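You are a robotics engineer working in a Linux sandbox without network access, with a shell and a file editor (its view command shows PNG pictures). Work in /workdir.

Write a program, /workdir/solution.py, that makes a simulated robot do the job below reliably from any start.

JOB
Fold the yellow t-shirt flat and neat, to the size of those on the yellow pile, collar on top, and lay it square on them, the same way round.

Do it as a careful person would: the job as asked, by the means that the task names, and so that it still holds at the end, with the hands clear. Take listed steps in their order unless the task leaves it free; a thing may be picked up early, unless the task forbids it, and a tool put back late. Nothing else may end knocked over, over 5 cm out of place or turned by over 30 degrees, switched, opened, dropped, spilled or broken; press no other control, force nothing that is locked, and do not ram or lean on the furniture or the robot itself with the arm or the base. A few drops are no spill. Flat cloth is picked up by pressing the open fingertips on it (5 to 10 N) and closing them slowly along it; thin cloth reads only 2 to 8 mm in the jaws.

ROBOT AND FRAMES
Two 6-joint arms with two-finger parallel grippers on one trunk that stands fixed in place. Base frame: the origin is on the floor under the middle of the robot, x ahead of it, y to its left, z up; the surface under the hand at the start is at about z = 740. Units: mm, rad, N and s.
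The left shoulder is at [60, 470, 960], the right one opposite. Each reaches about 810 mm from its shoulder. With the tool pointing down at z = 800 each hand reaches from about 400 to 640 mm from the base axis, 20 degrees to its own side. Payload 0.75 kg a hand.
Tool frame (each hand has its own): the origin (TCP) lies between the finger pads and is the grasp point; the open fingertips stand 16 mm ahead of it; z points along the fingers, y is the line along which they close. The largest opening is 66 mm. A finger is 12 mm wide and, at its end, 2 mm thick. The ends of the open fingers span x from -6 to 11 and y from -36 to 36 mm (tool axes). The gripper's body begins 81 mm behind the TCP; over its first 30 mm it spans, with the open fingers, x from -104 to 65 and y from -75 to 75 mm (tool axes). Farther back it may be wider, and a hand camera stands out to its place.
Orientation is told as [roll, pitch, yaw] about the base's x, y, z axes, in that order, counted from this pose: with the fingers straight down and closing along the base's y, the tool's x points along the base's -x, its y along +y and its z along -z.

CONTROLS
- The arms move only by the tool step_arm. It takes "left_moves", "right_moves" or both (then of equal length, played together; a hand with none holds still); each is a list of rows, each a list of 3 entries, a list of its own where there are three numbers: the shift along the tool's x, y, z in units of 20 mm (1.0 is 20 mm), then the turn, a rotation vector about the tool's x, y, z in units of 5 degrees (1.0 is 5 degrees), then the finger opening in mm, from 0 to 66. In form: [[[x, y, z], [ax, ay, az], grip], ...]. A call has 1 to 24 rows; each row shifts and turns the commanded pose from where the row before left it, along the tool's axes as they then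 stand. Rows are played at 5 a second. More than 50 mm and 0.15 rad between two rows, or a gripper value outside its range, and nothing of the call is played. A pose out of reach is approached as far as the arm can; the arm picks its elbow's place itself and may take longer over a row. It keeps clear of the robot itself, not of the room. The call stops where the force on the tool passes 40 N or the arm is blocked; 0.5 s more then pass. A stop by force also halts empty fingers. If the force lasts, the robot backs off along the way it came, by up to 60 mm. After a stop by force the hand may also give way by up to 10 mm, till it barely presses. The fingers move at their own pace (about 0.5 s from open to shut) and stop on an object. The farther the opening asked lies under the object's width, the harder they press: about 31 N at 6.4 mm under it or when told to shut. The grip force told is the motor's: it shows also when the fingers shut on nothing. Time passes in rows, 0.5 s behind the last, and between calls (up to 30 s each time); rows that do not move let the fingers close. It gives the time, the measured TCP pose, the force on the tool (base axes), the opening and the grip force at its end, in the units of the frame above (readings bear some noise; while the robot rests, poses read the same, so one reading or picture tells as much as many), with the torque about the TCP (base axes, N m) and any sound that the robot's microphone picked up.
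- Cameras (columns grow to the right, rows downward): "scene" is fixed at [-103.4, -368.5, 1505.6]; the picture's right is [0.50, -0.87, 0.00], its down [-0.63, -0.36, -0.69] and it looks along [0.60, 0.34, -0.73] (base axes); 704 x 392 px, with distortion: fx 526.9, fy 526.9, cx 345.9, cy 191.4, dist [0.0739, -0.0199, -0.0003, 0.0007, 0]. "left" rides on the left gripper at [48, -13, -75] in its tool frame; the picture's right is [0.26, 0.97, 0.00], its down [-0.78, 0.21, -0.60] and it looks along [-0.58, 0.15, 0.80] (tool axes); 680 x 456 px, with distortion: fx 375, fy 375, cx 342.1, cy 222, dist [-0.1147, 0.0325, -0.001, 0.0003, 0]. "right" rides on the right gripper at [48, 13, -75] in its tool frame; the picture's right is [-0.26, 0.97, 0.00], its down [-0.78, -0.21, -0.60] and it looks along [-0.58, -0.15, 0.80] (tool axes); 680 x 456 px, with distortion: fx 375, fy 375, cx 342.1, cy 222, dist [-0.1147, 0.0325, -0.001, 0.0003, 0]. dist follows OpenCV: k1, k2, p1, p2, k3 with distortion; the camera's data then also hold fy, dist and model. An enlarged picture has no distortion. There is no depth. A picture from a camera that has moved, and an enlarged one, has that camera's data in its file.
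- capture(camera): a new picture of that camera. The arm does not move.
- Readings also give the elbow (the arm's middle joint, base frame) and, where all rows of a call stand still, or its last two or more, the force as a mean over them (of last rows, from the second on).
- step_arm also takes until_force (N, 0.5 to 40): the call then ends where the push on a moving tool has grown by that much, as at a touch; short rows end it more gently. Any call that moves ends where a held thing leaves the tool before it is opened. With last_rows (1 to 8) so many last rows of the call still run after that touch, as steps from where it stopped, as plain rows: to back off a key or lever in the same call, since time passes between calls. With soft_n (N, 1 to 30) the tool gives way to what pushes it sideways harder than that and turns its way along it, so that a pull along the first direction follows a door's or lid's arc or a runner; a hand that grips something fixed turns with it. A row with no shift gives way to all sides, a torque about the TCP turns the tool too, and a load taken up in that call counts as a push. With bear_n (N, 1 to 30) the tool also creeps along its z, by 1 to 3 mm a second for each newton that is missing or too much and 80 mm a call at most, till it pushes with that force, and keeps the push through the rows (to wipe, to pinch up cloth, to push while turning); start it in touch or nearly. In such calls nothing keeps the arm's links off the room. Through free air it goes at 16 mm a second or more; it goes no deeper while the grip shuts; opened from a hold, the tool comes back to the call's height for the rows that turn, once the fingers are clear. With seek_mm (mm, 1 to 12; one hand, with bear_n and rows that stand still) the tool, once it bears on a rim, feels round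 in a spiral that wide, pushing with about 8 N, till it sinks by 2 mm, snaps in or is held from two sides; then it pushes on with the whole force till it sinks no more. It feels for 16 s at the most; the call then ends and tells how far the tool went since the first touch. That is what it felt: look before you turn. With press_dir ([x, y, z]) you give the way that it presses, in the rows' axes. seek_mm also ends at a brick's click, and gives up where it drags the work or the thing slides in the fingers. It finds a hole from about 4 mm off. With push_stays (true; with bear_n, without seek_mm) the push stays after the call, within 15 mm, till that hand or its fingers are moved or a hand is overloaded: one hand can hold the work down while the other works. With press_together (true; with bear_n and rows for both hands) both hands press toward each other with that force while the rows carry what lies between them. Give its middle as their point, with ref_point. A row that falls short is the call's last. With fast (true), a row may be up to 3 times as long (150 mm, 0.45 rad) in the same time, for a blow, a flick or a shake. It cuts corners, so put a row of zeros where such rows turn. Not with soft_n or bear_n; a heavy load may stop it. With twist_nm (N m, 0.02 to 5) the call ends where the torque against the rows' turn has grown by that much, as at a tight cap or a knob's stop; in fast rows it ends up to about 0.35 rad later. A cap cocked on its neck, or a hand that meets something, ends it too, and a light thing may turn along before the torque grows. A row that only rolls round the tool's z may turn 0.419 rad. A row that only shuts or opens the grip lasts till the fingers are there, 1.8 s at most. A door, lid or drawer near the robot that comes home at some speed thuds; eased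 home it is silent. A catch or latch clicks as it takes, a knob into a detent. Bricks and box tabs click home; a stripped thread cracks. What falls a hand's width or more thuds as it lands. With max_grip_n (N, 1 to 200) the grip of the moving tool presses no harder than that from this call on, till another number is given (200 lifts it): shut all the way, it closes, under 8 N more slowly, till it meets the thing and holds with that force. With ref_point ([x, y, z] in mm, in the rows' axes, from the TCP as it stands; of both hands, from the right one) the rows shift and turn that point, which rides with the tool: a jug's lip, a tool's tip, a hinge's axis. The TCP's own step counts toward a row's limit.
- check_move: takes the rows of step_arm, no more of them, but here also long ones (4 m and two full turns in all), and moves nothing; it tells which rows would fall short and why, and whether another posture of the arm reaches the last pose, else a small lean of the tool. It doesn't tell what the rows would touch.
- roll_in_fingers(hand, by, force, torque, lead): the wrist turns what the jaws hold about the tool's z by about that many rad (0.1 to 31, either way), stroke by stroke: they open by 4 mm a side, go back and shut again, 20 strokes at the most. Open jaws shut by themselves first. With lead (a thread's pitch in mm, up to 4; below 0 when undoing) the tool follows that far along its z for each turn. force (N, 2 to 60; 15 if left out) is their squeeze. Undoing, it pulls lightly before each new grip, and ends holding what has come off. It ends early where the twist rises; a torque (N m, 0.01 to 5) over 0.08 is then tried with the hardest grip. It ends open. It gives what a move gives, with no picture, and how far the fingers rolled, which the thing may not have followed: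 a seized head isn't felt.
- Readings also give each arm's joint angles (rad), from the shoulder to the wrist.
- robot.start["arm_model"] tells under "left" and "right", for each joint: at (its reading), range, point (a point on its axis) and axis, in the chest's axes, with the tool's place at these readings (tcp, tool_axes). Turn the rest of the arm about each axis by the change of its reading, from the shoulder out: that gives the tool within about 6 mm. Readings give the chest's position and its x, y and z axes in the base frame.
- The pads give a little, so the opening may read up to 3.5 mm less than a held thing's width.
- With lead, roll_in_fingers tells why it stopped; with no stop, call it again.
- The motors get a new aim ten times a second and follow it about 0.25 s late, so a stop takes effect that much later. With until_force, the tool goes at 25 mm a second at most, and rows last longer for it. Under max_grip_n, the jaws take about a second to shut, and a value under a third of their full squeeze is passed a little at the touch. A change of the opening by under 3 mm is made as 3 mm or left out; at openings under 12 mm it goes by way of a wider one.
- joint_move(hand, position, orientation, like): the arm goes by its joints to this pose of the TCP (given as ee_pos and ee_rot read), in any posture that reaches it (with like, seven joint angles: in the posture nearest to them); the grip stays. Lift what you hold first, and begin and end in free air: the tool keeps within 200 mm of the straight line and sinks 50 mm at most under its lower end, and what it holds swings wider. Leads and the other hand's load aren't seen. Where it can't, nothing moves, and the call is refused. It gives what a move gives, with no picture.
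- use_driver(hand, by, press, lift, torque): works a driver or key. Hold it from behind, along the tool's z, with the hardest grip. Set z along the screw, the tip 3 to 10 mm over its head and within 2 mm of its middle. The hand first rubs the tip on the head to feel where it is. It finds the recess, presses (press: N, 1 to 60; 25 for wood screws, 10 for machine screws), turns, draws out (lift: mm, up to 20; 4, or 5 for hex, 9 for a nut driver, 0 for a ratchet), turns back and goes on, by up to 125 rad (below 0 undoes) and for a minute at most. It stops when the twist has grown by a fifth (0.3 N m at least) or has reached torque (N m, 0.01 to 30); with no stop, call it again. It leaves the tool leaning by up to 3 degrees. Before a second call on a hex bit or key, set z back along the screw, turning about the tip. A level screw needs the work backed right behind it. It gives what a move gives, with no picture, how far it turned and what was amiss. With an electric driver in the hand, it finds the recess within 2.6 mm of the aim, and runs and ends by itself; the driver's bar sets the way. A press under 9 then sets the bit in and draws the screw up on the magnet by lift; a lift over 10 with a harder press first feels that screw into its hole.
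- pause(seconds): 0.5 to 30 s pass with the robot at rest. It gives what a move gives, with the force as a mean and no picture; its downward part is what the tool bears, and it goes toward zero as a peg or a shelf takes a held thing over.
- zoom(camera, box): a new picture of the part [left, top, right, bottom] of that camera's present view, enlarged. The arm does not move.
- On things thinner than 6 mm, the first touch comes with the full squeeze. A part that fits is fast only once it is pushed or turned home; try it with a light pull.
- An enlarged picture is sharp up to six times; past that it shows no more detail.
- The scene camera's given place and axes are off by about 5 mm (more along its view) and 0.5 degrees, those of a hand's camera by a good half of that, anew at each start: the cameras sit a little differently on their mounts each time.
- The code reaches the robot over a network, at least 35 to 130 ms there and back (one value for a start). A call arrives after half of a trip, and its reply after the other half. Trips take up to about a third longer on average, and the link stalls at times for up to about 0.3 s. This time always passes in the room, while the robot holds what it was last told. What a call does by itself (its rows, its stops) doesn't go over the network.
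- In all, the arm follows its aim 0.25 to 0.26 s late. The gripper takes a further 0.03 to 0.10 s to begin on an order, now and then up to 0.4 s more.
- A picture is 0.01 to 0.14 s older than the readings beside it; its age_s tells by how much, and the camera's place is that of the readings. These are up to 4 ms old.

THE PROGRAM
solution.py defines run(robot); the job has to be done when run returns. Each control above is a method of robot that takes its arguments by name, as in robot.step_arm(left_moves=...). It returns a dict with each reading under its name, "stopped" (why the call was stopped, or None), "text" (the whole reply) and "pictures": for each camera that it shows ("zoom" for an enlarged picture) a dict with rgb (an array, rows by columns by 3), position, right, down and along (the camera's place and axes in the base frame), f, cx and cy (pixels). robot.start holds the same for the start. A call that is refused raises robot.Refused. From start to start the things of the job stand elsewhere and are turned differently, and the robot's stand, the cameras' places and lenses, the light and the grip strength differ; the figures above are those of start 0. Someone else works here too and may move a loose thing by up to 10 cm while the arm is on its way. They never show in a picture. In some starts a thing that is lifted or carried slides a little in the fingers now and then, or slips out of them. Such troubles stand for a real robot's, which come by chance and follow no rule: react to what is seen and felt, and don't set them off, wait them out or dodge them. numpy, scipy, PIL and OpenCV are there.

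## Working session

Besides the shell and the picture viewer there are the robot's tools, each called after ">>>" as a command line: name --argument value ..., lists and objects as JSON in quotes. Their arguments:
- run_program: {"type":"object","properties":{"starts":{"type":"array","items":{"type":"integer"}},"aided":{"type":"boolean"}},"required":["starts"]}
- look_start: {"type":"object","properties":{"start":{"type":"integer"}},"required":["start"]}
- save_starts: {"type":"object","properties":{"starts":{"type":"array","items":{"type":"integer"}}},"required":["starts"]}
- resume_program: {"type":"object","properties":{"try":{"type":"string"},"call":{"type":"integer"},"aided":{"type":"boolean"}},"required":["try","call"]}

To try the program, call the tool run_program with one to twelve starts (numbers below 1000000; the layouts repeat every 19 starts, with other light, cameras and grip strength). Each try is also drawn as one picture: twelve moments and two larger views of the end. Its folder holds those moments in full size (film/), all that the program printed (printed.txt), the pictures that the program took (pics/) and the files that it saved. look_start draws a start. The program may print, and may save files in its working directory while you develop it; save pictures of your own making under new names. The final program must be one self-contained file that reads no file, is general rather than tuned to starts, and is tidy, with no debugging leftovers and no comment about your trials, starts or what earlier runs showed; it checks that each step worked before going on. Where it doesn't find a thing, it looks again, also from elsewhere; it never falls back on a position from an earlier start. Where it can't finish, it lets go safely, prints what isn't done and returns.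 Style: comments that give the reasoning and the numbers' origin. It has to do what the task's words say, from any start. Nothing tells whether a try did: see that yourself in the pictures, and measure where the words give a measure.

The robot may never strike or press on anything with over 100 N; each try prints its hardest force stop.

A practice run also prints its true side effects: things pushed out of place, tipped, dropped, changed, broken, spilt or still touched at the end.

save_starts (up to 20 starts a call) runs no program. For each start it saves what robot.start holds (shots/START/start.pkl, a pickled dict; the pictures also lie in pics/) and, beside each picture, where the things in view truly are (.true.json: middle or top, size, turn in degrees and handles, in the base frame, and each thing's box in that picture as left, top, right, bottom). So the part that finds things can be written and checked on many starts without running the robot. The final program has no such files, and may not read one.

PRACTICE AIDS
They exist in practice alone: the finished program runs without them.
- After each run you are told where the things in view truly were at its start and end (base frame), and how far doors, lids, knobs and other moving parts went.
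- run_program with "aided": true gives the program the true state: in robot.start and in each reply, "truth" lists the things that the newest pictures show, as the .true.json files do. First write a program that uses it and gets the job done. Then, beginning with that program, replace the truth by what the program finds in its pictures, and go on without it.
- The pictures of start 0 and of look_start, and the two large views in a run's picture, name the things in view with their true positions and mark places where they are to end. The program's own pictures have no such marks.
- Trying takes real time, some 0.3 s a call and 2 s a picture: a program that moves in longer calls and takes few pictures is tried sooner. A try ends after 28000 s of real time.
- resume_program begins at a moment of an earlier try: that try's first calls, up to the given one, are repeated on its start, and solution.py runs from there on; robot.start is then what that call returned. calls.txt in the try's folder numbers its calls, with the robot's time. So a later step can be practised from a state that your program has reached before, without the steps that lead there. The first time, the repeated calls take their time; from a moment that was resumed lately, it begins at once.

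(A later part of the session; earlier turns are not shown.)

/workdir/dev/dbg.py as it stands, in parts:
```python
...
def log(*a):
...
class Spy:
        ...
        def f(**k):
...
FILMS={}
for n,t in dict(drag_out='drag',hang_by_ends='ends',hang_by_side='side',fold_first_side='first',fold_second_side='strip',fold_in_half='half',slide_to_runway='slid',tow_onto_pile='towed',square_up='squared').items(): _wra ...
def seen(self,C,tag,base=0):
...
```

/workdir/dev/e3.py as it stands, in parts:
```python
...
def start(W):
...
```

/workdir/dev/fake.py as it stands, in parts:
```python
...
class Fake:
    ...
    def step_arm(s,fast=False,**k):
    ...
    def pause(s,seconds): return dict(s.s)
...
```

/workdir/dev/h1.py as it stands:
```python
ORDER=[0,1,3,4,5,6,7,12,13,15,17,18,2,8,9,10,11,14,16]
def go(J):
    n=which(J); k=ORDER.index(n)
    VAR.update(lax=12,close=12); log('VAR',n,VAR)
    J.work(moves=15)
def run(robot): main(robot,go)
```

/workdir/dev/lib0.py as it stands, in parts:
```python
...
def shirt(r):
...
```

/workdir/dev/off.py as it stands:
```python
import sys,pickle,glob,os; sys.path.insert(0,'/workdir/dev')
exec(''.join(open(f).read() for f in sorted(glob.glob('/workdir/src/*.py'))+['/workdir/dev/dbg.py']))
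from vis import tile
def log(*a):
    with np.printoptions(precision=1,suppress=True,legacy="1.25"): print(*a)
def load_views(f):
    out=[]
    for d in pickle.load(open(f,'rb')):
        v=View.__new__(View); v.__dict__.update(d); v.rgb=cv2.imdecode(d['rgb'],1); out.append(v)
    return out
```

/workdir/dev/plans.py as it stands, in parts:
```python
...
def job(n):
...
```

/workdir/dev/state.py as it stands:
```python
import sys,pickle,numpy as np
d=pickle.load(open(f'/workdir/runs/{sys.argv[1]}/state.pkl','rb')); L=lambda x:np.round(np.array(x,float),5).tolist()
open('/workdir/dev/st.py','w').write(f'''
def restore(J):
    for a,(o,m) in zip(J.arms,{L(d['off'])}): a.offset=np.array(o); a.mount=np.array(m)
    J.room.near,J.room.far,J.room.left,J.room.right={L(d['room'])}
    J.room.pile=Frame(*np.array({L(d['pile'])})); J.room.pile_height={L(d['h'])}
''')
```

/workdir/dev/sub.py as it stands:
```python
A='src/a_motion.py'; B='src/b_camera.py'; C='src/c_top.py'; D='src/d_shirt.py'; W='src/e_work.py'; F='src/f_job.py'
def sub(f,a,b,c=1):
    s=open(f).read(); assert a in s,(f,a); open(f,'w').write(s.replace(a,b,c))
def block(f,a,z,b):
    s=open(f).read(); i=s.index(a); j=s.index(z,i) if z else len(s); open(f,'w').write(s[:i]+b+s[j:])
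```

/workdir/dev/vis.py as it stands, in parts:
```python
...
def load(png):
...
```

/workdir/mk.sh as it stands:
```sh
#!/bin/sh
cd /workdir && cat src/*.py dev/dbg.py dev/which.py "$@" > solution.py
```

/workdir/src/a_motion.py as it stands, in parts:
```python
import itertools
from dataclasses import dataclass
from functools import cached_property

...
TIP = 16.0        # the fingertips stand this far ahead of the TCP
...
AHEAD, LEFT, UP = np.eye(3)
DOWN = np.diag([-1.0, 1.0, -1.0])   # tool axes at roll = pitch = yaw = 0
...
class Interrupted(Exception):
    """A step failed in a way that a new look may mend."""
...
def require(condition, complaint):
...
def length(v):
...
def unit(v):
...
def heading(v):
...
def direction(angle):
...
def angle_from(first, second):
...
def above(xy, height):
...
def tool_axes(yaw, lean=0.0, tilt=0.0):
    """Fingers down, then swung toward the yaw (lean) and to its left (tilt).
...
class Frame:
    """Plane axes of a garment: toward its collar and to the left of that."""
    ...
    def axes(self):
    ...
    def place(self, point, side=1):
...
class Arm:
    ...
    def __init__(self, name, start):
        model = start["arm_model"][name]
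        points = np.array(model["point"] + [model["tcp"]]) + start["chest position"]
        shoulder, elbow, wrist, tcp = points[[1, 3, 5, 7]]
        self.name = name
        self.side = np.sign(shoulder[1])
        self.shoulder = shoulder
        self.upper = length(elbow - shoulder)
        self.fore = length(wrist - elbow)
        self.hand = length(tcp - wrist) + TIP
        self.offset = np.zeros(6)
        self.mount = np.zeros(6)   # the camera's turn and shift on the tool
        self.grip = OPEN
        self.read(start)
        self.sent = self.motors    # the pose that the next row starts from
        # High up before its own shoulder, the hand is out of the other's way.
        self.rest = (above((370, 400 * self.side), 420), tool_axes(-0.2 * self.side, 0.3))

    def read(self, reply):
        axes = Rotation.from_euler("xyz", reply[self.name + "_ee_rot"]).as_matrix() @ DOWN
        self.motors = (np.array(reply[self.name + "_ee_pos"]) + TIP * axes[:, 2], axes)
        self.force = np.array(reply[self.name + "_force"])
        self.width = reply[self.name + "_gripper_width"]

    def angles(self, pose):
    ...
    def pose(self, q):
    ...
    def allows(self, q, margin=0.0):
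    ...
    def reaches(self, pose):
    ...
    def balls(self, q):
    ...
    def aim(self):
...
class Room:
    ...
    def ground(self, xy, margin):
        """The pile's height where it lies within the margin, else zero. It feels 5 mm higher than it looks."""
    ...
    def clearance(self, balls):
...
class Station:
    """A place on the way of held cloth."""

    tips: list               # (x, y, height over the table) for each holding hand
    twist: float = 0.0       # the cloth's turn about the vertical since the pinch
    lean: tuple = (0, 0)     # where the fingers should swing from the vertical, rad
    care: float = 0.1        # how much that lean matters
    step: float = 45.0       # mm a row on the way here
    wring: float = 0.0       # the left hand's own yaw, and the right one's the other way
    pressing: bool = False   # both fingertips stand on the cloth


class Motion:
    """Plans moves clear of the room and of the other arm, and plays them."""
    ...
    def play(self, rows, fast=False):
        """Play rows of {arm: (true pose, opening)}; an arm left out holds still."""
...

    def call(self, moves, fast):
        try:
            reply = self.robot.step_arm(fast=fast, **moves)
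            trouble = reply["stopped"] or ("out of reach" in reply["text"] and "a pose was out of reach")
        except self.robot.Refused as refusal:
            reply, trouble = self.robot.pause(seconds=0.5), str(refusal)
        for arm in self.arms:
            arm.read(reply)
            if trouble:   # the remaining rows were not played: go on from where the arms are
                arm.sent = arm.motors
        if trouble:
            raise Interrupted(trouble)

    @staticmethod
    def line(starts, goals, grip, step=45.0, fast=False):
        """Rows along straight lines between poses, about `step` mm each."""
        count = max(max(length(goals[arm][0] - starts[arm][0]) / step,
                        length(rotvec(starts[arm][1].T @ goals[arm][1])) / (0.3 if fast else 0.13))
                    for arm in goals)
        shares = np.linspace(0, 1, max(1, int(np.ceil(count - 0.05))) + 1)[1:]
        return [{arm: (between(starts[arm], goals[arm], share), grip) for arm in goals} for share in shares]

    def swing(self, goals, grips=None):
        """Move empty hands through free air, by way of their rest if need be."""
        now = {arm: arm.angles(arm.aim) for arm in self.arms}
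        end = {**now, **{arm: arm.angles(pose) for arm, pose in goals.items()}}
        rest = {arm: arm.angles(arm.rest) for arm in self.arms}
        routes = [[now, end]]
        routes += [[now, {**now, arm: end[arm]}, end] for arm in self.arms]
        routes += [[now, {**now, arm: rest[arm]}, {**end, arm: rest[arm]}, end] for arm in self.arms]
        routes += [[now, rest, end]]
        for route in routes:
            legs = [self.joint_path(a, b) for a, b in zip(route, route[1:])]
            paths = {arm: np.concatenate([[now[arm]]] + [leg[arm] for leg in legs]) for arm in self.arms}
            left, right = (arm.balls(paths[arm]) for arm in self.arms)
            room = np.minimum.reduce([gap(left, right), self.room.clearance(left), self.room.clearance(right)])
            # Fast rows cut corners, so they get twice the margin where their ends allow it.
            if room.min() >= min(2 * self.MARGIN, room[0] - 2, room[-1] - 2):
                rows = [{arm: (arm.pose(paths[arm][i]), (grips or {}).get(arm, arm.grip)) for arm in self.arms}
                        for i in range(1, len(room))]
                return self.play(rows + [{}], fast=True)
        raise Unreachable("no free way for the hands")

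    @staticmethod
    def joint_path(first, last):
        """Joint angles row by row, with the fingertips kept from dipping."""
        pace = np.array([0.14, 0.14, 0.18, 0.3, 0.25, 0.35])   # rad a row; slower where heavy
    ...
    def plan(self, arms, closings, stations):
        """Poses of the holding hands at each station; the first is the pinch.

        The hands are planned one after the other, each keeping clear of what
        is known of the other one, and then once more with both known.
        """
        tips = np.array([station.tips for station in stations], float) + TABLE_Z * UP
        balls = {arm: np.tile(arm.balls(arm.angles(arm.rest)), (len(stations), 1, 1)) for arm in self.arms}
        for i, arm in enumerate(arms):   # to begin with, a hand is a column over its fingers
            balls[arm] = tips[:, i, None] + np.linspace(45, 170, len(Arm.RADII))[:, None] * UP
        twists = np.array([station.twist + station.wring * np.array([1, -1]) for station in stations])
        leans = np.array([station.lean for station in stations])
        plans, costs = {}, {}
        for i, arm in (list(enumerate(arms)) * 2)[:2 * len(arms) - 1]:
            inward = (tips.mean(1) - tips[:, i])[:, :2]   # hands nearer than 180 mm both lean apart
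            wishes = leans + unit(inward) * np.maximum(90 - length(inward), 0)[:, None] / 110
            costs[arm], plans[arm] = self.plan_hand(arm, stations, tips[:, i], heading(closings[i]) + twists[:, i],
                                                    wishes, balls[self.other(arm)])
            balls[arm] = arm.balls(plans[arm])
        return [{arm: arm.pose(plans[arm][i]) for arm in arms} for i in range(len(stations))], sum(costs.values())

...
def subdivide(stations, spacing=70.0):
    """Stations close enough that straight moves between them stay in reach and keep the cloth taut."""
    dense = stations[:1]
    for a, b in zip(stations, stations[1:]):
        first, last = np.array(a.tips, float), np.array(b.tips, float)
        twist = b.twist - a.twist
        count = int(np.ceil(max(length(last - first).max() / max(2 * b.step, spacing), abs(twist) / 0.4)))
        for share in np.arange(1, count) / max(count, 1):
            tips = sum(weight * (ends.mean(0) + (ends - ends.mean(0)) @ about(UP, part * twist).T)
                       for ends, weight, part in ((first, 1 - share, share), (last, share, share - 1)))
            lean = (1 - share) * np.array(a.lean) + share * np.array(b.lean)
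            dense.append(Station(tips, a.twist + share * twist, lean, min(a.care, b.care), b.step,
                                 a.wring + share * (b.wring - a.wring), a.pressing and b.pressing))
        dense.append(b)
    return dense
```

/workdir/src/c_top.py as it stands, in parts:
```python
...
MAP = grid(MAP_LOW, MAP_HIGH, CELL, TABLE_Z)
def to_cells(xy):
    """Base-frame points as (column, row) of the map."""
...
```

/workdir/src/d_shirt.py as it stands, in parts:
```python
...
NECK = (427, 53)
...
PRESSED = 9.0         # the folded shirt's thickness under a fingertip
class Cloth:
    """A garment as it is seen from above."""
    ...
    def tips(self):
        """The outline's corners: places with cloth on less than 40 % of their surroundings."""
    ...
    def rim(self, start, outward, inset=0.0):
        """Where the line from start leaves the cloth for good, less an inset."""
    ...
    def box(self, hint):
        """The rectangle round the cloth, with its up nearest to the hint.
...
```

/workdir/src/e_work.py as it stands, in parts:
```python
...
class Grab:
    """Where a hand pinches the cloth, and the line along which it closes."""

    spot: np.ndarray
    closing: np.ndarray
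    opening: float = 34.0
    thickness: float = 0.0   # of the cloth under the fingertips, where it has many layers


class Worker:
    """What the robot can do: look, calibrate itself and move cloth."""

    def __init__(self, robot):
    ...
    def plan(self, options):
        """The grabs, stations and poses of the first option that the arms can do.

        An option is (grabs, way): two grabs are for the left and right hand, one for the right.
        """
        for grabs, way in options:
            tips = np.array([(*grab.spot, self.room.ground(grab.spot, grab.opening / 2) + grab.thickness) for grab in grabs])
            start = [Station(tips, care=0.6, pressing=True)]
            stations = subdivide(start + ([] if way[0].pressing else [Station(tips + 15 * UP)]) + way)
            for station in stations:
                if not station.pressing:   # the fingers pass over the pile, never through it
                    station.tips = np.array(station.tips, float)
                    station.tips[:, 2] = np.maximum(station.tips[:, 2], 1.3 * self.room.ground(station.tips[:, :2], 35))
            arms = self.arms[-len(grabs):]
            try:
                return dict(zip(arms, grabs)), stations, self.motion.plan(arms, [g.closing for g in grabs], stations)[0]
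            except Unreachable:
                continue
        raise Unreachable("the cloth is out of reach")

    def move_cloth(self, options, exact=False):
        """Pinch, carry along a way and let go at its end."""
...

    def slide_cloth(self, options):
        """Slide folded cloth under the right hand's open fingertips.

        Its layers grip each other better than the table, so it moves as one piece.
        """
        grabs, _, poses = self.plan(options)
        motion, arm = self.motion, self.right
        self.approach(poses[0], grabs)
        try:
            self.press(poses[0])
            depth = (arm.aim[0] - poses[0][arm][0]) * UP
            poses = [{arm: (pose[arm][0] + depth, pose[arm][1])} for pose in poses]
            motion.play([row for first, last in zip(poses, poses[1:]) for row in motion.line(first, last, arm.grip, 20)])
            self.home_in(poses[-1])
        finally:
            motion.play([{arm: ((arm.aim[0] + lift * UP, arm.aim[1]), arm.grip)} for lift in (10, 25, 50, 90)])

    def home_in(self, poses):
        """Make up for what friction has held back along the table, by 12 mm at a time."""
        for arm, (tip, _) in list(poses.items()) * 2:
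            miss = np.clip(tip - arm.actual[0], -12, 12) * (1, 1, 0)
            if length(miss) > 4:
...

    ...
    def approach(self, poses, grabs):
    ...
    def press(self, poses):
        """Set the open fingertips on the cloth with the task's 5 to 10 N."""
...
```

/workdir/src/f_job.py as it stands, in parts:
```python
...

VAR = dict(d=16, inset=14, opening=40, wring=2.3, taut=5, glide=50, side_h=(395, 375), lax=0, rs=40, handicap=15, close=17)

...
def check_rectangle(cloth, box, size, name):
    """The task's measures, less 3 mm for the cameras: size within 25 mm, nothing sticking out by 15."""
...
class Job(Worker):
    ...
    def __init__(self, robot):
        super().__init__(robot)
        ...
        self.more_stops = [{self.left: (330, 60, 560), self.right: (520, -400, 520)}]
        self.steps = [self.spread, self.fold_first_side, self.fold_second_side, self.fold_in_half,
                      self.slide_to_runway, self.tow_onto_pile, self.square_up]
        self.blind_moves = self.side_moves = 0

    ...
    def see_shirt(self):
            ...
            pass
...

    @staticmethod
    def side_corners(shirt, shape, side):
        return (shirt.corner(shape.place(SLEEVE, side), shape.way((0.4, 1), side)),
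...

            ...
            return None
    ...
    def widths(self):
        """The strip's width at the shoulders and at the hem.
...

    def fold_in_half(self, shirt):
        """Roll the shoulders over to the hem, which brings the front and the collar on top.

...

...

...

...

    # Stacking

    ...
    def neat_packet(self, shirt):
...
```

View /workdir/pics/a.jpg

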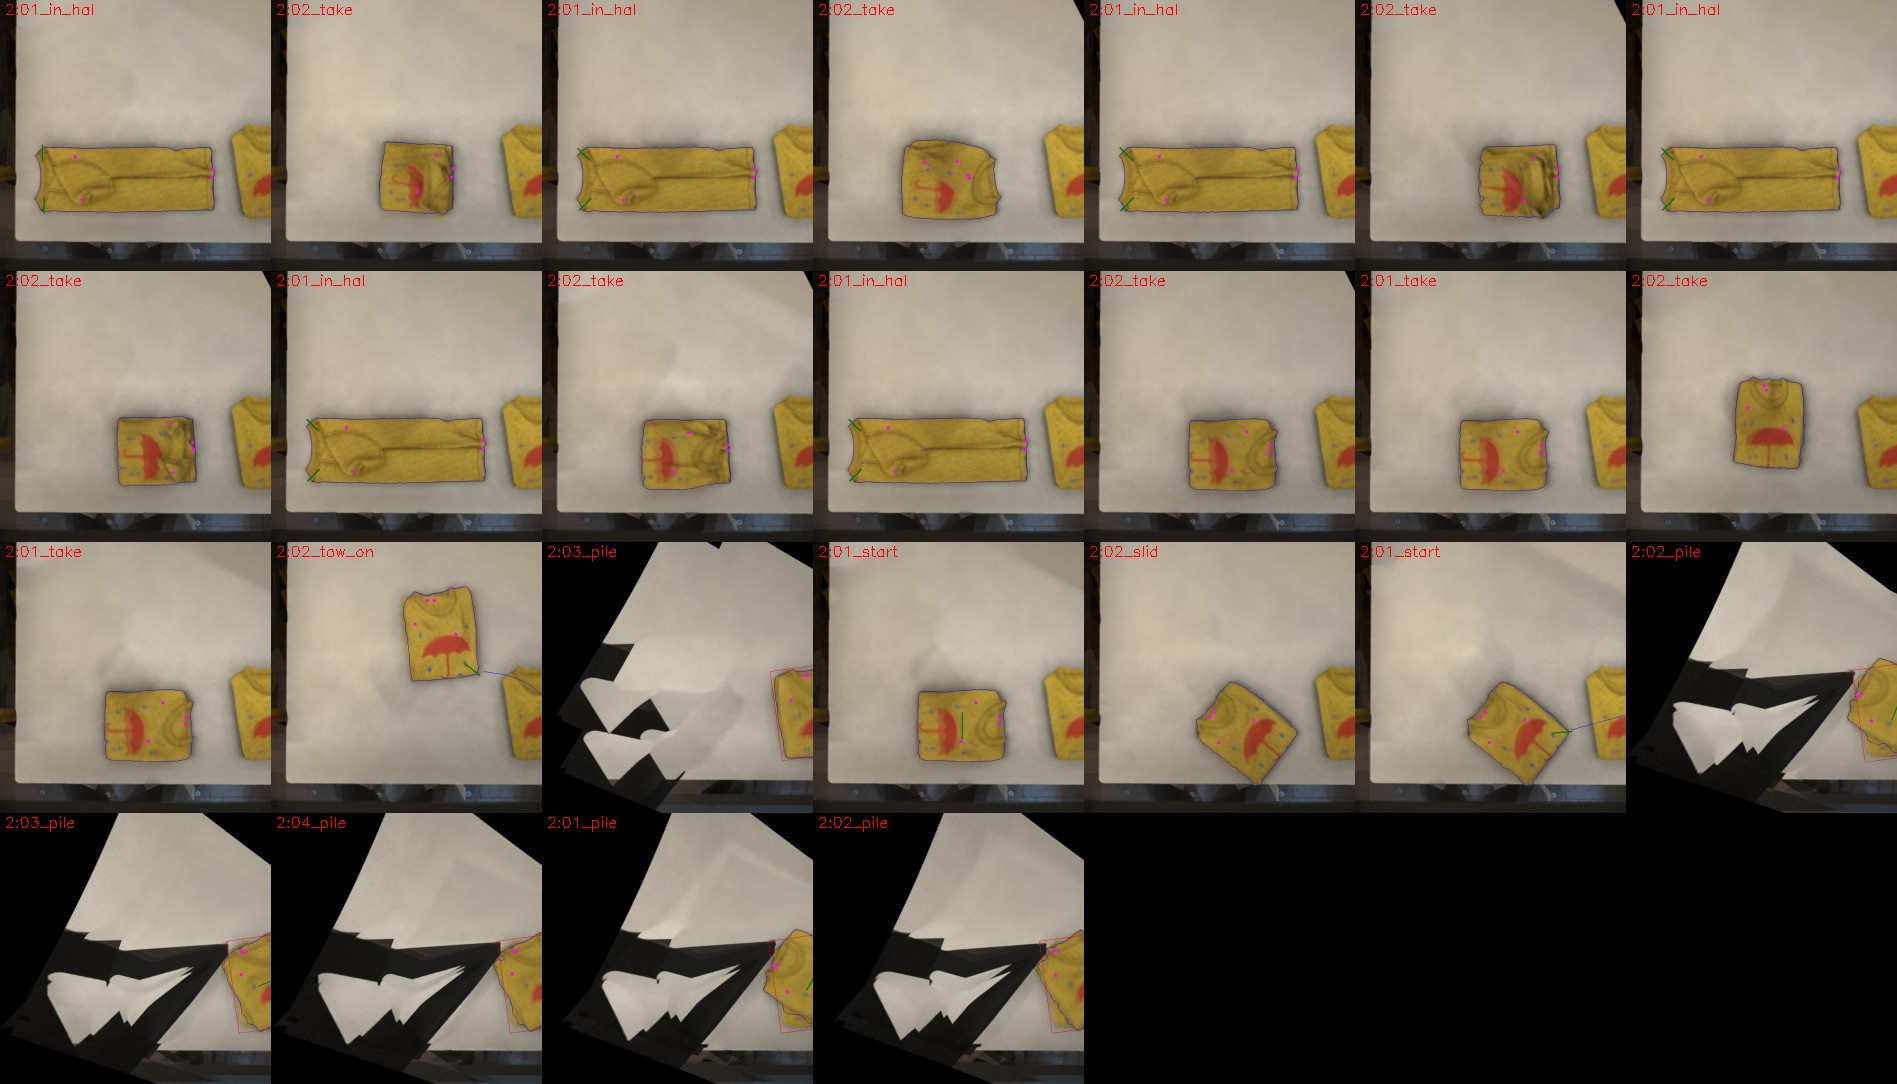

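```bash
cd /workdir && cp -r src old/src_036 && grep -h -B3 "robot's body" runs/036_start4/log.txt | head -8 | cut -c1-330; cat > /tmp/e.py <<'EOF'
exec(open('dev/sub.py').read())
sub(A,"""    pressing: bool = False   # both""","""    cant: float = 0.0        # how far two hands' fingers should point toward each other
    pressing: bool = False   # both""")
sub(A,"""        leans = np.array([station.lean for station in stations])
""","""        leans = np.array([station.lean for station in stations])
        cants = np.array([station.cant for station in stations])
""")
sub(A,"unit(inward) * np.maximum(90 - length(inward), 0)[:, None] / 110","unit(inward) * np.maximum((90 - length(inward)) / 110, cants)[:, None]")
block(A,"            lean = (1 - share) * np.array(a.lean)","        dense.append(b)","""            blend = {name: (1 - share) * np.array(getattr(a, name)) + share * np.array(getattr(b, name))
                     for name in ("twist", "lean", "wring", "cant")}
            dense.append(Station(tips, care=min(a.care, b.care), step=b.step, pressing=a.pressing and b.pressing,
                                 **blend))
""")
block(W,"            tips = np.array([(*grab.spot, self.room.ground","            for station in stations:","""            tips = np.array([(*grab.spot, self.room.ground(grab.fingertips, 0).max() + grab.thickness) for grab in grabs])
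            pinch = Station(tips, care=0.6, cant=way[0].cant, pressing=True)
            lift = [] if way[0].pressing else [Station(tips + 15 * UP, cant=pinch.cant)]
            stations = subdivide([pinch] + lift + way)
""")
sub(W,"""where it has many layers
""","""where it has many layers

    @property
    def fingertips(self):
        return self.spot + np.outer((0.5, -0.5), self.opening * unit(self.closing))
""")
block(W,"    def slide_cloth","    def home_in",'''    def slide_cloth(self, options):
        """Slide folded cloth under open fingertips.

        Its layers grip each other better than the table, so it moves as one piece.
        """
        grabs, _, poses = self.plan(options)
        motion = self.motion
        self.approach(poses[0], grabs)
        try:
            self.press(poses[0])
            depths = {arm: (arm.aim[0] - poses[0][arm][0]) * UP for arm in grabs}
            poses = [{arm: (tip + depths[arm], axes) for arm, (tip, axes) in pose.items()} for pose in poses]
            motion.play([row for first, last in zip(poses, poses[1:])
                         for row in motion.line(first, last, self.right.grip, 20)])
            self.home_in(poses[-1])
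        finally:
            motion.play([{arm: ((arm.aim[0] + lift * UP, arm.aim[1]), arm.grip) for arm in grabs}
                         for lift in (10, 25, 50, 90)])

''')
block(F,"    def fold_in_half","    # Stacking",'''    def neat_strip(self, shirt):
        strip = shirt.box(unit([-1, 1]))
        strip = shirt.box(strip.axes[np.argmax(strip.size)] * np.sign(strip.axes[np.argmax(strip.size)] @ (-1, 1)))
        require(shirt.print_share < 0.15, "the strip does not lie face down")
        check_rectangle(shirt, strip, (NECK[0] + 8, self.widths[0]), "the strip")
        return strip

    def turn_strip(self, shirt):
        """Turn the collar toward the robot, so that each hand meets a shoulder from its own side."""
        strip = self.neat_strip(shirt)
        goal = np.array([max(VAR["x0"], self.room.near + 5) + strip.size[0] / 2, -10])
        twists = np.linspace(0, angle_from(strip.up, -AHEAD[:2]), 7)
        frames = [Frame(origin, direction(heading(strip.up) + twist))
                  for origin, twist in zip(np.linspace(strip.origin, goal, 7), twists)]

        def option(points):
            return ([Grab(strip.place(point), strip.axes[1], 64, PRESSED / 2) for point in points],
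                    [Station([(*frame.place(point), PRESSED / 2) for point in points], twist, care=2, pressing=True)
                     for frame, twist in zip(frames[1:], twists[1:])])

        self.slide_cloth(option([(110, 0), (-back, 0)]) for back in (110, 90, 70))

    def fold_in_half(self, shirt):
        """Roll the shoulders over to the hem, which brings the front and the collar on top.

        The hands stay low, so that the sleeves never hang and slump. They keep the
        shoulders taut and roll with them, or the collar would stay curled back.
        """
        strip = self.neat_strip(shirt)
        up, left = strip.axes
        require(up[0] < -0.95, "the strip's collar is not toward the robot")
        sides = (-left, left)
        edges = [shirt.rim(strip.place((strip.size[0] / 2 - 45, 0)), side, VAR["d"]) for side in sides]
        grabs = [Grab(shirt.rim(edge, up, VAR["inset"]), unit(up + VAR["diag"] * side), VAR["opening"], 3) for edge, side in zip(edges, sides)]

        def at(ahead, height, wring, **more):
            return Station([(*(grab.spot + ahead * up + VAR["taut"] * side), height) for grab, side in zip(grabs, sides)],
                           step=VAR["step"], wring=wring * VAR["wring"], cant=VAR["cant"], **more)

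        def way(short):
            # The lift draws the hem nearer. The fold moves half as far as the hands, and its roll adds 13 mm to the packet.
            end = VAR["drag"] + short - 2 * (self.room.pile.size[0] - 13)
            return [at(VAR["ahead"], VAR["lift"], 0.35), at(0.5 * end, VAR["roll"], 0.7), at(0.85 * end, VAR["roll"], 0.95),
                    at(end, 32, 1, care=0.5)]

        self.move_cloth((grabs, way(short)) for short in (0, 15))

''')
sub(F,"VAR = dict(d=16, inset=14, opening=40, wring=2.3, taut=5,","VAR = dict(x0=255, d=28, inset=24, diag=0, opening=56, wring=2.7, taut=5, cant=0.85, step=25, drag=45, ahead=0, lift=90, roll=80,")
sub(F,"self.fold_second_side, self.fold_in_half,\n                      ","self.fold_second_side, self.turn_strip,\n                      self.fold_in_half, ")
EOF
python3 /tmp/e.py; cat > /tmp/t2.py <<'EOF'
exec(open('/workdir/dev/plans.py').read())
def strip_at(f,w=170):
    p=f.place(np.array([(0,-w/2),(0,w/2),(412,w/2),(436,53),(420,0),(436,-53),(412,-w/2)])-(218,0))
    m=cv2.fillPoly(np.zeros(MAP.shape[:2],np.uint8),[np.int32(to_cells(p))],1)>0
    return Cloth(m,m&False,np.zeros(m.shape))
if __name__=='__main__':
  for n,y in((0,-16),(6,-50)):
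    J=job(n); J.turn_strip(strip_at(Frame(np.array([355.,y]),np.array([0,1.]))))
  for x,y,a in((473,-10,180),(473,-10,172),(485,-25,175),(460,0,185)):
    try: J.fold_in_half(strip_at(Frame(np.array([x,y],float),direction(np.radians(a)))))
    except Unreachable as e: print(e); continue
    if a==180:
      for p in J.last[2]: log([(p[a][0].round(),p[a][1][:,2].round(2),np.degrees(a.angles(p[a])[3:]).round()) for a in J.arms[:1]])
EOF
python3 /tmp/t2.py | sed 's/array//g'
```

```text
  #247 rows 14 t 350.6 real 1499 | l at [407 133 825] err [ 3 -3  5] F [0 0 4] w 39.8 | r at [280 133 815] err [ 1  3 -5] F [ -3 -10   1] w 39.4
  #248 rows 2 t 351.6 real 1500 | l at [408 132 772] err [ 4 -4  8] F [0 0 2] w 39.8 | r at [282 131 766] err [2 1 1] F [0 1 2] w 39.4
  #250 rows 3 t 353.1 real 1505 | l at [404 136 740] err [ 4 -4  7] F [1 0 4] w 39.8 | r at [281 127 744] err [ 4 -1  5] F [-1 -4  3] w 39.4
     > right hand out of reach, approached as far as the arm can: row 3 (row 3: the arm would meet the robot's body; short by 3.0 mm and 0.0 rad)
--
  #259 rows 14 t 369.5 real 1538 | l at [407 141 818] err [ 0  1 -2] F [ 2 -1  2] w 39.8 | r at [279 124 822] err [-1 -8  2] F [ -4 -10   1] w 39.6
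  #260 rows 2 t 370.5 real 1539 | l at [406 140 765] err [0 0 0] F [1 0 3] w 39.8 | r at [281 129 772] err [ 1 -3  7] F [0 1 2] w 39.6
  #262 rows 3 t 371.7 real 1544 | l at [406 140 743] err [1 1 4] F [ 1 -1  2] w 39.8 | r at [278 129 745] err [-1 -6 12] F [-3 -9  3] w 39.6
  RECT the strip [355. -16.] 90.0 [436. 170.] bulges [0. 0. 0.] fill 0.99 lump 0.0 print 
  unreachable the right hand cannot follow the cloth's way [[363.0, -10.0, 4.0], [583.0, -10.0, 4.0]]
  unreachable the right hand cannot follow the cloth's way [[363.0, -10.0, 4.0], [563.0, -10.0, 4.0]]
  unreachable the right hand cannot follow the cloth's way [[363.0, -10.0, 4.0], [543.0, -10.0, 4.0]]Traceback (most recent call last):
  File "/tmp/t2.py", line 8, in <module>
    J=job(n); J.turn_strip(strip_at(Frame(np.array([355.,y]),np.array([0,1.]))))
              ~~~~~~~~~~~~^^^^^^^^^^^^^^^^^^^^^^^^^^^^^^^^^^^^^^^^^^^^^^^^^^^^^^
  File "<string>", line 1369, in turn_strip
  File "<string>", line 9, in keep
  File "<string>", line 1568, in _m
  File "<string>", line 926, in plan
Unreachable: the cloth is out of reach
```

```bash
cd /workdir && cat > /tmp/t3.py <<'EOF'
exec(open('/workdir/dev/plans.py').read())
J=job(0); arm=J.right; print(np.degrees(arm.offset))
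for p in ((355,-86),(450,-62),(543,-10),(583,-10)):
    print(p, round(length(np.array(p)-arm.shoulder[:2])))
    for lean in (0,10,20,30,40,50):
        s=''
        for yaw in range(-180,180,10):
            ax=tool_axes(np.radians(yaw),np.radians(lean)); t=above(p,4); q=arm.angles((t,ax))
            ok=arm.allows(q,0.03) and all(arm.reaches((t+l*UP,ax)) for l in(-12,80))
            s+='.' if not ok else '#' if J.room.clearance(arm.balls(q))>10 else 'c'
        s+='  '
        for yaw in range(-180,180,10):
            ax=tool_axes(np.radians(yaw+180),-np.radians(lean)); t=above(p,4); q=arm.angles((t,ax))
            ok=arm.allows(q,0.03) and all(arm.reaches((t+l*UP,ax)) for l in(-12,80))
            s+='.' if not ok else '#' if J.room.clearance(arm.balls(q))>10 else 'c'
        print('%3d'%lean,s)
EOF
python3 /tmp/t3.py
```

```text
[0. 0. 0. 0. 0. 0.]
(355, -86) 484
  0 ####...#############################  ######################...###########
 10 ####...#############################  #######################..###########
 20 ####...#############################  #######################.############
 30 ###.....#############.....##########  ###.....#############.....##########
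 40 ...........###########...###########  ...........ccccccccccc...ccccccccccc
 50 .............ccccccccc...cccccccccc.  .............cccccccccc.ccccccccccc.
(450, -62) 565
  0 ####..##############################  ######################..############
 10 ..........##########################  ..........############..############
 20 .............#####################..  .............#########..##########..
 30 ..............########..#########...  ..............########..#########...
 40 ..............#######....#######....  ..............ccccccc....ccccccc....
 50 ...............ccccccc..ccccccc.....  ...............ccccccc..ccccccc.....
(543, -10) 667
  0 ....................................  ....................................
 10 ....................................  ....................................
 20 ....................................  ....................................
 30 ...................#######..........  ...................###..##..........
 40 ...................###.####.........  ...................ccc.cccc.........
 50 ..................ccc...ccc.........  ..................ccc...ccc.........
(583, -10) 697
  0 ....................................  ....................................
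 10 ....................................  ....................................
 20 ....................................  ....................................
 30 ....................................  ....................................
 40 ....................#####...........  ....................cc.cc...........
 50 ....................c...cc..........  ....................c...cc..........
```

```bash
cd /workdir && cat > /tmp/t3.py <<'EOF'
exec(open('/tmp/t2.py').read().split("if __name__")[0])
J=job(0)
_ph=Motion.plan_hand
def ph(self,arm,stations,tips,closings,wishes,others):
    log(arm.name,tips.round().tolist(),np.degrees(closings).round())
    r=_ph(self,arm,stations,tips,closings,wishes,others); log(r[0],[arm.pose(q)[1][:,[0,2]].T.ravel() for q in r[1][[0,-1]]]); return r
Motion.plan_hand=ph
try: J.turn_strip(strip_at(Frame(np.array([355.,-16]),np.array([0,1.]))))
except Unreachable: pass
EOF
python3 /tmp/t3.py | head -6
```

```text
  RECT the strip [355. -16.] 90.0 [436. 170.] bulges [0. 0. 0.] fill 0.99 lump 0.0 print 
left [[355.0, 94.0, 744.0], [346.0, 91.0, 744.0], [339.0, 81.0, 744.0], [336.0, 65.0, 744.0], [338.0, 43.0, 744.0], [347.0, 17.0, 744.0], [363.0, -10.0, 744.0]] [180. 195. 210. 225. 240. 255. 270.]
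0.4193432266801383 [array([ 0.,  1., -0.,  0., -0., -1.]), array([-1.,  0.,  0., -0.,  0., -1.])]
right [[355.0, -126.0, 744.0], [403.0, -121.0, 744.0], [449.0, -109.0, 744.0], [492.0, -91.0, 744.0], [529.0, -67.0, 744.0], [560.0, -39.0, 744.0], [583.0, -10.0, 744.0]] [180. 195. 210. 225. 240. 255. 270.]
  unreachable the right hand cannot follow the cloth's way [[363.0, -10.0, 4.0], [583.0, -10.0, 4.0]]
left [[355.0, 94.0, 744.0], [346.0, 91.0, 744.0], [339.0, 81.0, 744.0], [336.0, 65.0, 744.0], [338.0, 43.0, 744.0], [347.0, 17.0, 744.0], [363.0, -10.0, 744.0]] [180. 195. 210. 225. 240. 255. 270.]
```

```bash
cd /workdir && cat > /tmp/e.py <<'EOF'
exec(open('dev/sub.py').read())
sub(A,"""        for i, arm in (list(enumerate(arms)) * 2)[:2 * len(arms) - 1]:
""","""        order = sorted(enumerate(arms), key=lambda hand: -length(tips[:, hand[0]] - hand[1].shoulder).max())
        for i, arm in (order * 2)[:2 * len(arms) - 1]:
""")
sub(A,"""        The hands are planned one after the other, each keeping clear of what
        is known of the other one, and then once more with both known.""","""        The hand that reaches farther has less choice, so it is planned first,
        and once more when the other's way is known.""")
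EOF
python3 /tmp/e.py; python3 /tmp/t2.py | sed 's/array//g'
```

```text
  RECT the strip [355. -16.] 90.0 [436. 170.] bulges [0. 0. 0.] fill 0.99 lump 0.0 print 
  plan cost 3.95 cpu 0.4 [('l', 'off', 15.0, 'z0', ([ 0., -0.]), 'z1', ([0.2, 0. ])), ('r', 'off', 30.0, 'z0', ([-0., -0.]), 'z1', ([0.6, 0.3]))] to [[363, -10, 4], [583, -10, 4]]
MOVE [('l', ([355.,  94.]), 180.0), ('r', ([ 355., -126.]), 180.0)]
  RECT the strip [355. -50.] 90.0 [436. 170.] bulges [0. 0. 0.] fill 0.99 lump 0.0 print 
  plan cost 3.73 cpu 0.3 [('l', 'off', 15.0, 'z0', ([-0.,  0.]), 'z1', ([0.2, 0. ])), ('r', 'off', 30.0, 'z0', ([-0., -0.]), 'z1', ([0.6, 0.3]))] to [[363, -10, 4], [583, -10, 4]]
MOVE [('l', ([355.,  60.]), 180.0), ('r', ([ 355., -160.]), 180.0)]
  RECT the strip [472. -11.] 180.0 [436. 170.] bulges [0. 0. 0.] fill 0.99 lump 0.0 print 
  plan cost 3.05 cpu 1.3 [('l', 'off', -15.0, 'z0', ([-0.1, -0.5]), 'z1', ([ 0.8, -0.3])), ('r', 'off', -0.0, 'z0', ([0. , 0.5]), 'z1', ([0.5, 0.7]))] to [[657, 51, 32], [657, -73, 32]]
MOVE [('l', ([278.,  46.]), 180.0), ('r', ([278., -68.]), 180.0)]
[(([278.,  46., 743.]), ([-0.1, -0.5, -0.9]), ([-55.,  29., 100.]))]
[(([278.,  46., 758.]), ([-0.1, -0.5, -0.9]), ([-52.,  30.,  96.]))]
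[(([278.,  48., 794.]), ([-0.2, -0.6, -0.8]), ([-57.,  39.,  74.]))]
[(([278.,  51., 830.]), ([-0.3, -0.6, -0.7]), ([-65.,  47.,  54.]))]
[(([341.,  51., 827.]), ([-0.2, -0.6, -0.8]), ([-56.,  47.,  31.]))]
[(([404.,  51., 823.]), ([ 0. , -0.5, -0.8]), ([-38.,  37.,  -0.]))]
[(([468.,  51., 820.]), ([ 0.2, -0.5, -0.8]), ([-27.,  32., -24.]))]
[(([534.,  51., 820.]), ([ 0.3, -0.4, -0.8]), ([ -9.,  33., -56.]))]
[(([600.,  51., 820.]), ([ 0.6, -0.4, -0.8]), ([  8.,  25., -86.]))]
[(([629.,  51., 796.]), ([ 0.7, -0.2, -0.7]), ([  35.,   30., -112.]))]
[(([657.,  51., 772.]), ([ 0.8, -0.3, -0.6]), ([  58.,   21., -137.]))]
  RECT the strip [472.1 -11.3] 172.0 [438.1 172. ] bulges [0.4 0.4 0.5] fill 0.98 lump 0.0 print 
  unreachable the left hand cannot follow the cloth's way [[664.0, 25.0, 32.0], [646.0, -99.0, 32.0]]
  plan cost 2.34 cpu 0.8 [('l', 'off', -0.0, 'z0', ([-0.1, -0.5]), 'z1', ([ 0.6, -0.5])), ('r', 'off', 15.0, 'z0', ([-0.1,  0.5]), 'z1', ([0.4, 0.8]))] to [[650, 27, 32], [631, -97, 32]]
MOVE [('l', ([288.4,  73. ]), 172.0), ('r', ([271.2, -41.1]), 172.0)]
  RECT the strip [484.3 -26. ] 175.0 [437.4 172.6] bulges [0.3 0.3 0.5] fill 0.98 lump 0.0 print 
  unreachable the left hand cannot follow the cloth's way [[674.0, 20.0, 32.0], [663.0, -105.0, 32.0]]
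  unreachable the left hand cannot follow the cloth's way [[659.0, 21.0, 32.0], [648.0, -103.0, 32.0]]
the cloth is out of reach
  RECT the strip [459.5  -1. ] -175.0 [437.7 170.8] bulges [0.4 0.4 0.9] fill 0.98 lump 0.0 print 
  plan cost 3.33 cpu 1.3 [('l', 'off', -15.0, 'z0', ([-0.1, -0.5]), 'z1', ([0.8, 0. ])), ('r', 'off', -0.0, 'z0', ([-0. ,  0.5]), 'z1', ([0.5, 0.6]))] to [[639, 77, 32], [648, -46, 32]]
MOVE [('l', ([261.5,  38.8]), -175.0), ('r', ([270.3, -74.3]), -175.0)]
```

```bash
cd /workdir && sed -i 's/drag=45, ahead=0,/drag=90, ahead=55,/; s/\/ 2, -10\])/\/ 2, 0])/' src/f_job.py && sed -i 's/(473,-10,180),(473,-10,172),(485,-25,175)/(473,0,180),(473,0,172),(485,-15,175)/' /tmp/t2.py && python3 /tmp/t2.py | sed 's/array//g' | grep -v RECT; python3 dev/state.py 036_start17; cat > dev/x1.py <<'EOF'
def go(J):
    VAR.update(lax=12)
    J.turn_strip(J.see_shirt())
    s=J.see_shirt(); FILMS['fold_in_half']=3
    J.fold_in_half(s); s=J.see_shirt(); J.neat_packet(s)
EOF
sed -i "s/fold_in_half='half'/turn_strip='turned',fold_in_half='half'/" dev/dbg.py; ./mk.sh dev/st.py dev/h1.py dev/x1.py
```

```text
  plan cost 3.93 cpu 0.5 [('l', 'off', 15.0, 'z0', ([ 0., -0.]), 'z1', ([0.2, 0. ])), ('r', 'off', 30.0, 'z0', ([-0., -0.]), 'z1', ([0.6, 0.3]))] to [[363, 0, 4], [583, 0, 4]]
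MOVE [('l', ([355.,  94.]), 180.0), ('r', ([ 355., -126.]), 180.0)]
  plan cost 3.72 cpu 0.4 [('l', 'off', 15.0, 'z0', ([-0.,  0.]), 'z1', ([0.2, 0. ])), ('r', 'off', 30.0, 'z0', ([-0., -0.]), 'z1', ([0.6, 0.3]))] to [[363, 0, 4], [583, 0, 4]]
MOVE [('l', ([355.,  60.]), 180.0), ('r', ([ 355., -160.]), 180.0)]
  plan cost 2.32 cpu 1.1 [('l', 'off', -15.0, 'z0', ([-0.1, -0.5]), 'z1', ([ 0.5, -0.2])), ('r', 'off', -0.0, 'z0', ([0. , 0.5]), 'z1', ([0.5, 0.7]))] to [[612, 61, 32], [612, -63, 32]]
MOVE [('l', ([278.,  56.]), 180.0), ('r', ([278., -58.]), 180.0)]
[(([278.,  56., 743.]), ([-0.1, -0.5, -0.9]), ([-56.,  29., 102.]))]
[(([278.,  56., 758.]), ([-0.1, -0.5, -0.9]), ([-53.,  30.,  99.]))]
[(([251.,  58., 794.]), ([-0.1, -0.5, -0.8]), ([-57.,  24.,  72.]))]
[(([223.,  61., 830.]), ([-0.2, -0.6, -0.8]), ([-59.,  33.,  45.]))]
[(([278.,  61., 828.]), ([-0.2, -0.5, -0.8]), ([-45.,  40.,  21.]))]
[(([334.,  61., 825.]), ([-0.2, -0.5, -0.9]), ([-38.,  49.,   4.]))]
[(([390.,  61., 823.]), ([-0.1, -0.3, -0.9]), ([-21.,  51., -22.]))]
[(([445.,  61., 820.]), ([ 0. , -0.3, -0.9]), ([-18.,  51., -35.]))]
[(([503.,  61., 820.]), ([ 0.1, -0.3, -0.9]), ([-12.,  52., -56.]))]
[(([562.,  61., 820.]), ([ 0.3, -0.4, -0.9]), ([ -8.,  39., -74.]))]
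[(([612.,  61., 772.]), ([ 0.5, -0.2, -0.8]), ([ 14.,  42., -97.]))]
  plan cost 2.19 cpu 1.3 [('l', 'off', -15.0, 'z0', ([-0.1, -0.3]), 'z1', ([ 0.4, -0.5])), ('r', 'off', 15.0, 'z0', ([-0.1,  0.6]), 'z1', ([0.4, 0.8]))] to [[620, 42, 32], [601, -83, 32]]
MOVE [('l', ([288.4,  83. ]), 172.0), ('r', ([271.2, -31.1]), 172.0)]
  plan cost 1.90 cpu 1.1 [('l', 'off', 0.0, 'z0', ([-0. , -0.3]), 'z1', ([ 0.5, -0.5])), ('r', 'off', 0.0, 'z0', ([0.1, 0.6]), 'z1', ([0.5, 0.7]))] to [[629, 34, 32], [618, -91, 32]]
MOVE [('l', ([296.3,  58.1]), 175.0), ('r', ([285.5, -56.6]), 175.0)]
  plan cost 2.62 cpu 1.2 [('l', 'off', -15.0, 'z0', ([-0.1, -0.5]), 'z1', ([ 0.6, -0. ])), ('r', 'off', -0.0, 'z0', ([-0. ,  0.5]), 'z1', ([0.4, 0.7]))] to [[594, 73, 32], [603, -50, 32]]
MOVE [('l', ([261.5,  38.8]), -175.0), ('r', ([270.3, -74.3]), -175.0)]
```

>>> resume_program --try "036_start17" --call 143 --aided true

```text
start 17: the program ran to its end; ended at 215 s after 15 calls; force stops 0; side effects: none; picture: runs/037_start17/film.png
truly, at the start (base frame, mm): yellow t-shirt middle [407.0, -105.0, 762.0], its own corners (two of the hem, then the upper outer ends) [[354.0, -121.0, 743.0], [412.0, -100.0, 742.0], [430.0, -172.0, 741.0], [382.0, 15.0, 742.0]], the middle of its top edge [458.0, -78.0, 742.0], 22% lying open; folded yellow t-shirt middle [495.0, -438.0, 771.0], turned -99.0 degrees; folded yellow t-shirt middle [492.0, -451.0, 750.0], turned -102.0 degrees
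truly, at the end (base frame, mm): yellow t-shirt middle [459.0, 6.0, 747.0], its own corners (two of the hem, then the upper outer ends) [[675.0, -5.0, 754.0], [677.0, -41.0, 748.0], [363.0, 84.0, 748.0], [341.0, 0.0, 753.0]], the middle of its top edge [267.0, 30.0, 742.0], 48% lying open; folded yellow t-shirt middle [495.0, -438.0, 771.0], turned -99.0 degrees; folded yellow t-shirt middle [492.0, -451.0, 750.0], turned -102.0 degrees
truly, parts that move: fourth bench drawer slides from 0 (shut) to 360 (open) mm: 0 at the start, 0 to 0 on the way, 0 at the end
Interrupted('a pose was out of reach')
```

```bash
cd /workdir; grep -vE "w 6[56]\S* \|.*w 6[56]|TRUTH" runs/037_start17/log.txt | head -24 | sed 's/array//g; s/  */ /g' | cut -c1-420; python3 dev/tops.py 037 'top*.jpg' 2 1200
```

```text
Room [204.0, 902.0, 240.0, -642.0]
LOOK 1 start area 0.52 print 0.00 H [-0.8 5.4 11.3 15.7 20.7] call 7 middle [356.6 -15.1]
 RECT the strip [360.4 -16.5] 88.0 [436.6 186.5] bulges [ 4.7 14.1 6.4] fill 0.88 lump 9.6 print 
 plan cost 3.96 cpu 0.5 [('l', 'off', 15.0, 'z0', ([ 0., -0.]), 'z1', ([0.2, 0. ])), ('r', 'off', 30.0, 'z0', ([0., 0.]), 'z1', ([0.6, 0.3]))] to [[363, 0, 4], [583, 0, 4]]
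MOVE [('l', ([364.2, 93.5]), 178.0), ('r', ([ 356.5, -126.4]), 178.0)]
 #11 rows 3 t 208.2 real 23 | l at [366 91 744] err [ 5 -1 12] F [ 1 -1 3] w 62.0 | r at [ 359 -125 743] err [ 3 8 13] F [-1 0 5] w 62.0
 #12 rows 1 t 209.0 real 28 | l at [366 91 743] err [ 5 -1 13] F [0 0 4] w 62.0 | r at [ 359 -125 743] err [ 3 7 15] F [-2 -2 10] w 62.3
 #13 rows 1 t 209.8 real 34 | l at [366 91 742] err [ 5 -2 15] F [-3 3 8] w 62.3 | r at [ 359 -125 743] err [ 3 7 15] F [-2 -2 10] w 62.3
 #14 rows 18 t 213.8 real 61 | l at [366 20 743] err [ 2 20 16] F [-4 10 8] w 62.3 | r at [578 -3 749] err [-4 -3 21] F [0 1 6] w 62.0
 > left hand out of reach, approached as far as the arm can: row 17 (row 17: the arm would meet the other arm; short by 6.0 mm and 0.052 rad)
 #15 rows 4 t 215.3 real 69 | l at [356 20 809] err [ -9 0 -25] F [ 1 0 -5] w 62.0 | r at [573 -8 806] err [ -5 -5 -34] F [ 1 0 -4] w 62.0
INTERRUPTED turn_strip a pose was out of reach
Traceback (most recent call last):
 File "solution.py", line 1643, in main
 f(J)
 ~^^^
 File "solution.py", line 1658, in go
 J.turn_strip(J.see_shirt())
 ~~~~~~~~~~~~^^^^^^^^^^^^^^^
 File "solution.py", line 1582, in g
 try: r=f(self,*a,**k); TAG[0]=tag; return r
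 ~^^^^^^^^^^^^^
 File "solution.py", line 1370, in turn_strip
 self.slide_cloth(option([(110, 0), (-back, 0)]) for back in (110, 90, 70))
1
```

View /workdir/pics/a.jpg

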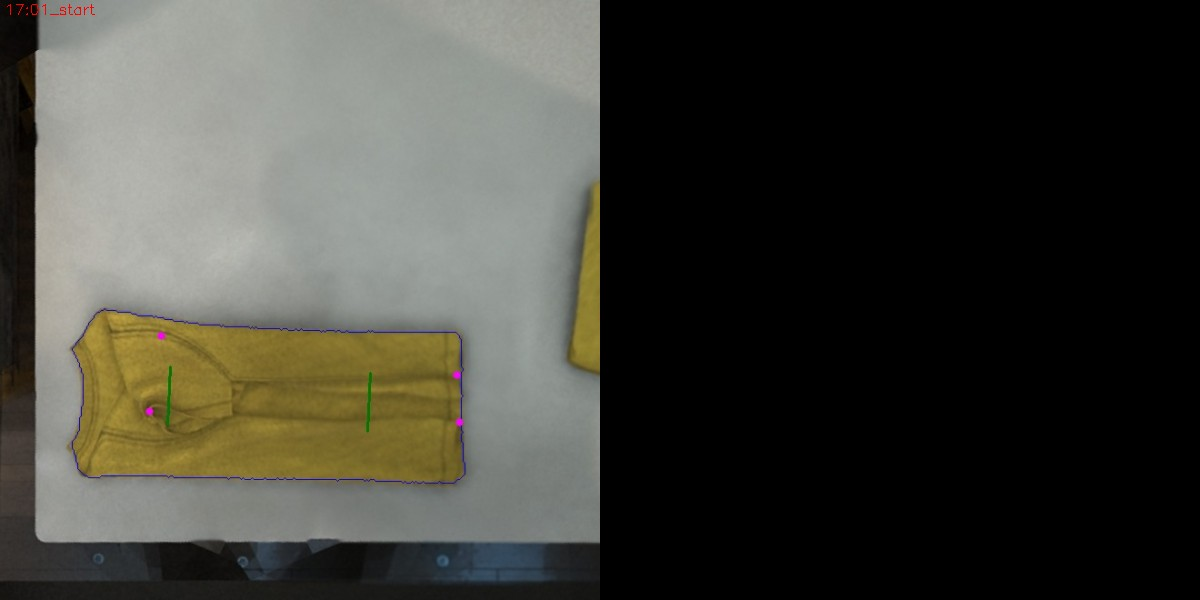

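```bash
cd /workdir && cat > /tmp/e.py <<'EOF'
exec(open('dev/sub.py').read())
sub(A,"import itertools\n","import itertools\nimport re\n")
sub(A,"""        # High up before""","""        self.adrift = False        # after rows that were not played in full, that pose is a guess
        # High up before""")
sub(A,"""        self.width = reply""","""        self.joints = list(reply[self.name + "_joint angles"])
        self.width = reply""")
block(A,"    def call(self, moves","    @staticmethod\n    def line",'''    def call(self, moves, fast):
        try:
            reply = self.robot.step_arm(fast=fast, **moves)
            trouble = reply["stopped"]
        except self.robot.Refused as refusal:
            reply, trouble = self.robot.pause(seconds=0.5), str(refusal)
        shortfalls = np.array(re.findall(r"short by ([\\d.]+) mm and ([\\d.]+) rad", reply["text"]), float)
        if len(shortfalls) and np.any(shortfalls.max(0) > (15, 0.25)):   # more than cloth forgives
            trouble = trouble or "a pose was out of reach"
        for arm in self.arms:
            arm.read(reply)
            arm.adrift |= bool(trouble) or "out of reach" in reply["text"]
            if trouble:
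                arm.sent = arm.motors
        if trouble:
            raise Interrupted(trouble)

    def anchor(self, arm):
        """Rows are relative, so an arm that is adrift gets its present pose as an absolute command."""
        tip, axes = arm.motors
        try:
            reply = self.robot.joint_move(hand=arm.name, position=(tip - TIP * axes[:, 2]).tolist(), like=arm.joints,
                                          orientation=Rotation.from_matrix(axes @ DOWN).as_euler("xyz").tolist())
        except self.robot.Refused:
            return   # the next swing offers another place for it
        arm.read(reply)
        arm.sent, arm.adrift = (tip, axes), bool(reply["stopped"])

''')
sub(A,"""                return self.play(rows + [{}], fast=True)
""","""                self.play(rows + [{}], fast=True)
                for arm in self.arms:
                    if arm.adrift:
                        self.anchor(arm)
                return
""")
sub(F,"option([(110, 0), (-back, 0)])","option([(135, 0), (-back, 0)])")
EOF
python3 /tmp/e.py; python3 -c "
import pickle,glob; d=pickle.load(open(glob.glob('shots/*/start.pkl')[0],'rb')); print(list(d), type(d.get('left_joint angles')))"; grep -h "out of reach," runs/*/log.txt | sed 's/[0-9.]\+/N/g' | sort | uniq -c | sort -rn | head -8 | cut -c1-330; cat > dev/x1.py <<'EOF'
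def go(J):
    VAR.update(lax=12); J.left.adrift=True
    J.turn_strip(J.see_shirt())
    s=J.see_shirt(); FILMS['fold_in_half']=3
    J.fold_in_half(s); s=J.see_shirt(); J.neat_packet(s)
EOF
./mk.sh dev/st.py dev/h1.py dev/x1.py
```

```text
['stopped', 'text', 't', 'left_ee_pos', 'left_ee_rot', 'left_force', 'left_torque', 'left_gripper_width', 'left_finger_force', 'left_joint angles', 'left_elbow', 'right_ee_pos', 'right_ee_rot', 'right_force', 'right_torque', 'right_gripper_width', 'right_finger_force', 'right_joint angles', 'right_elbow', 'chest position', 'chest axes', 'pictures', 'arm_model'] <class 'list'>
      4      > right hand out of reach, approached as far as the arm can: row N (row N: the arm is stretched; short by N mm and N rad)
      3      > right hand out of reach, approached as far as the arm can: row N (row N: the arm would meet the robot's body; short by N mm and N rad)
      2      > left hand out of reach, approached as far as the arm can: row N (row N: the arm would meet the other arm; short by N mm and N rad)
      1      > left hand out of reach, approached as far as the arm can: row N (row N: the arm is stretched; short by N mm and N rad)
```

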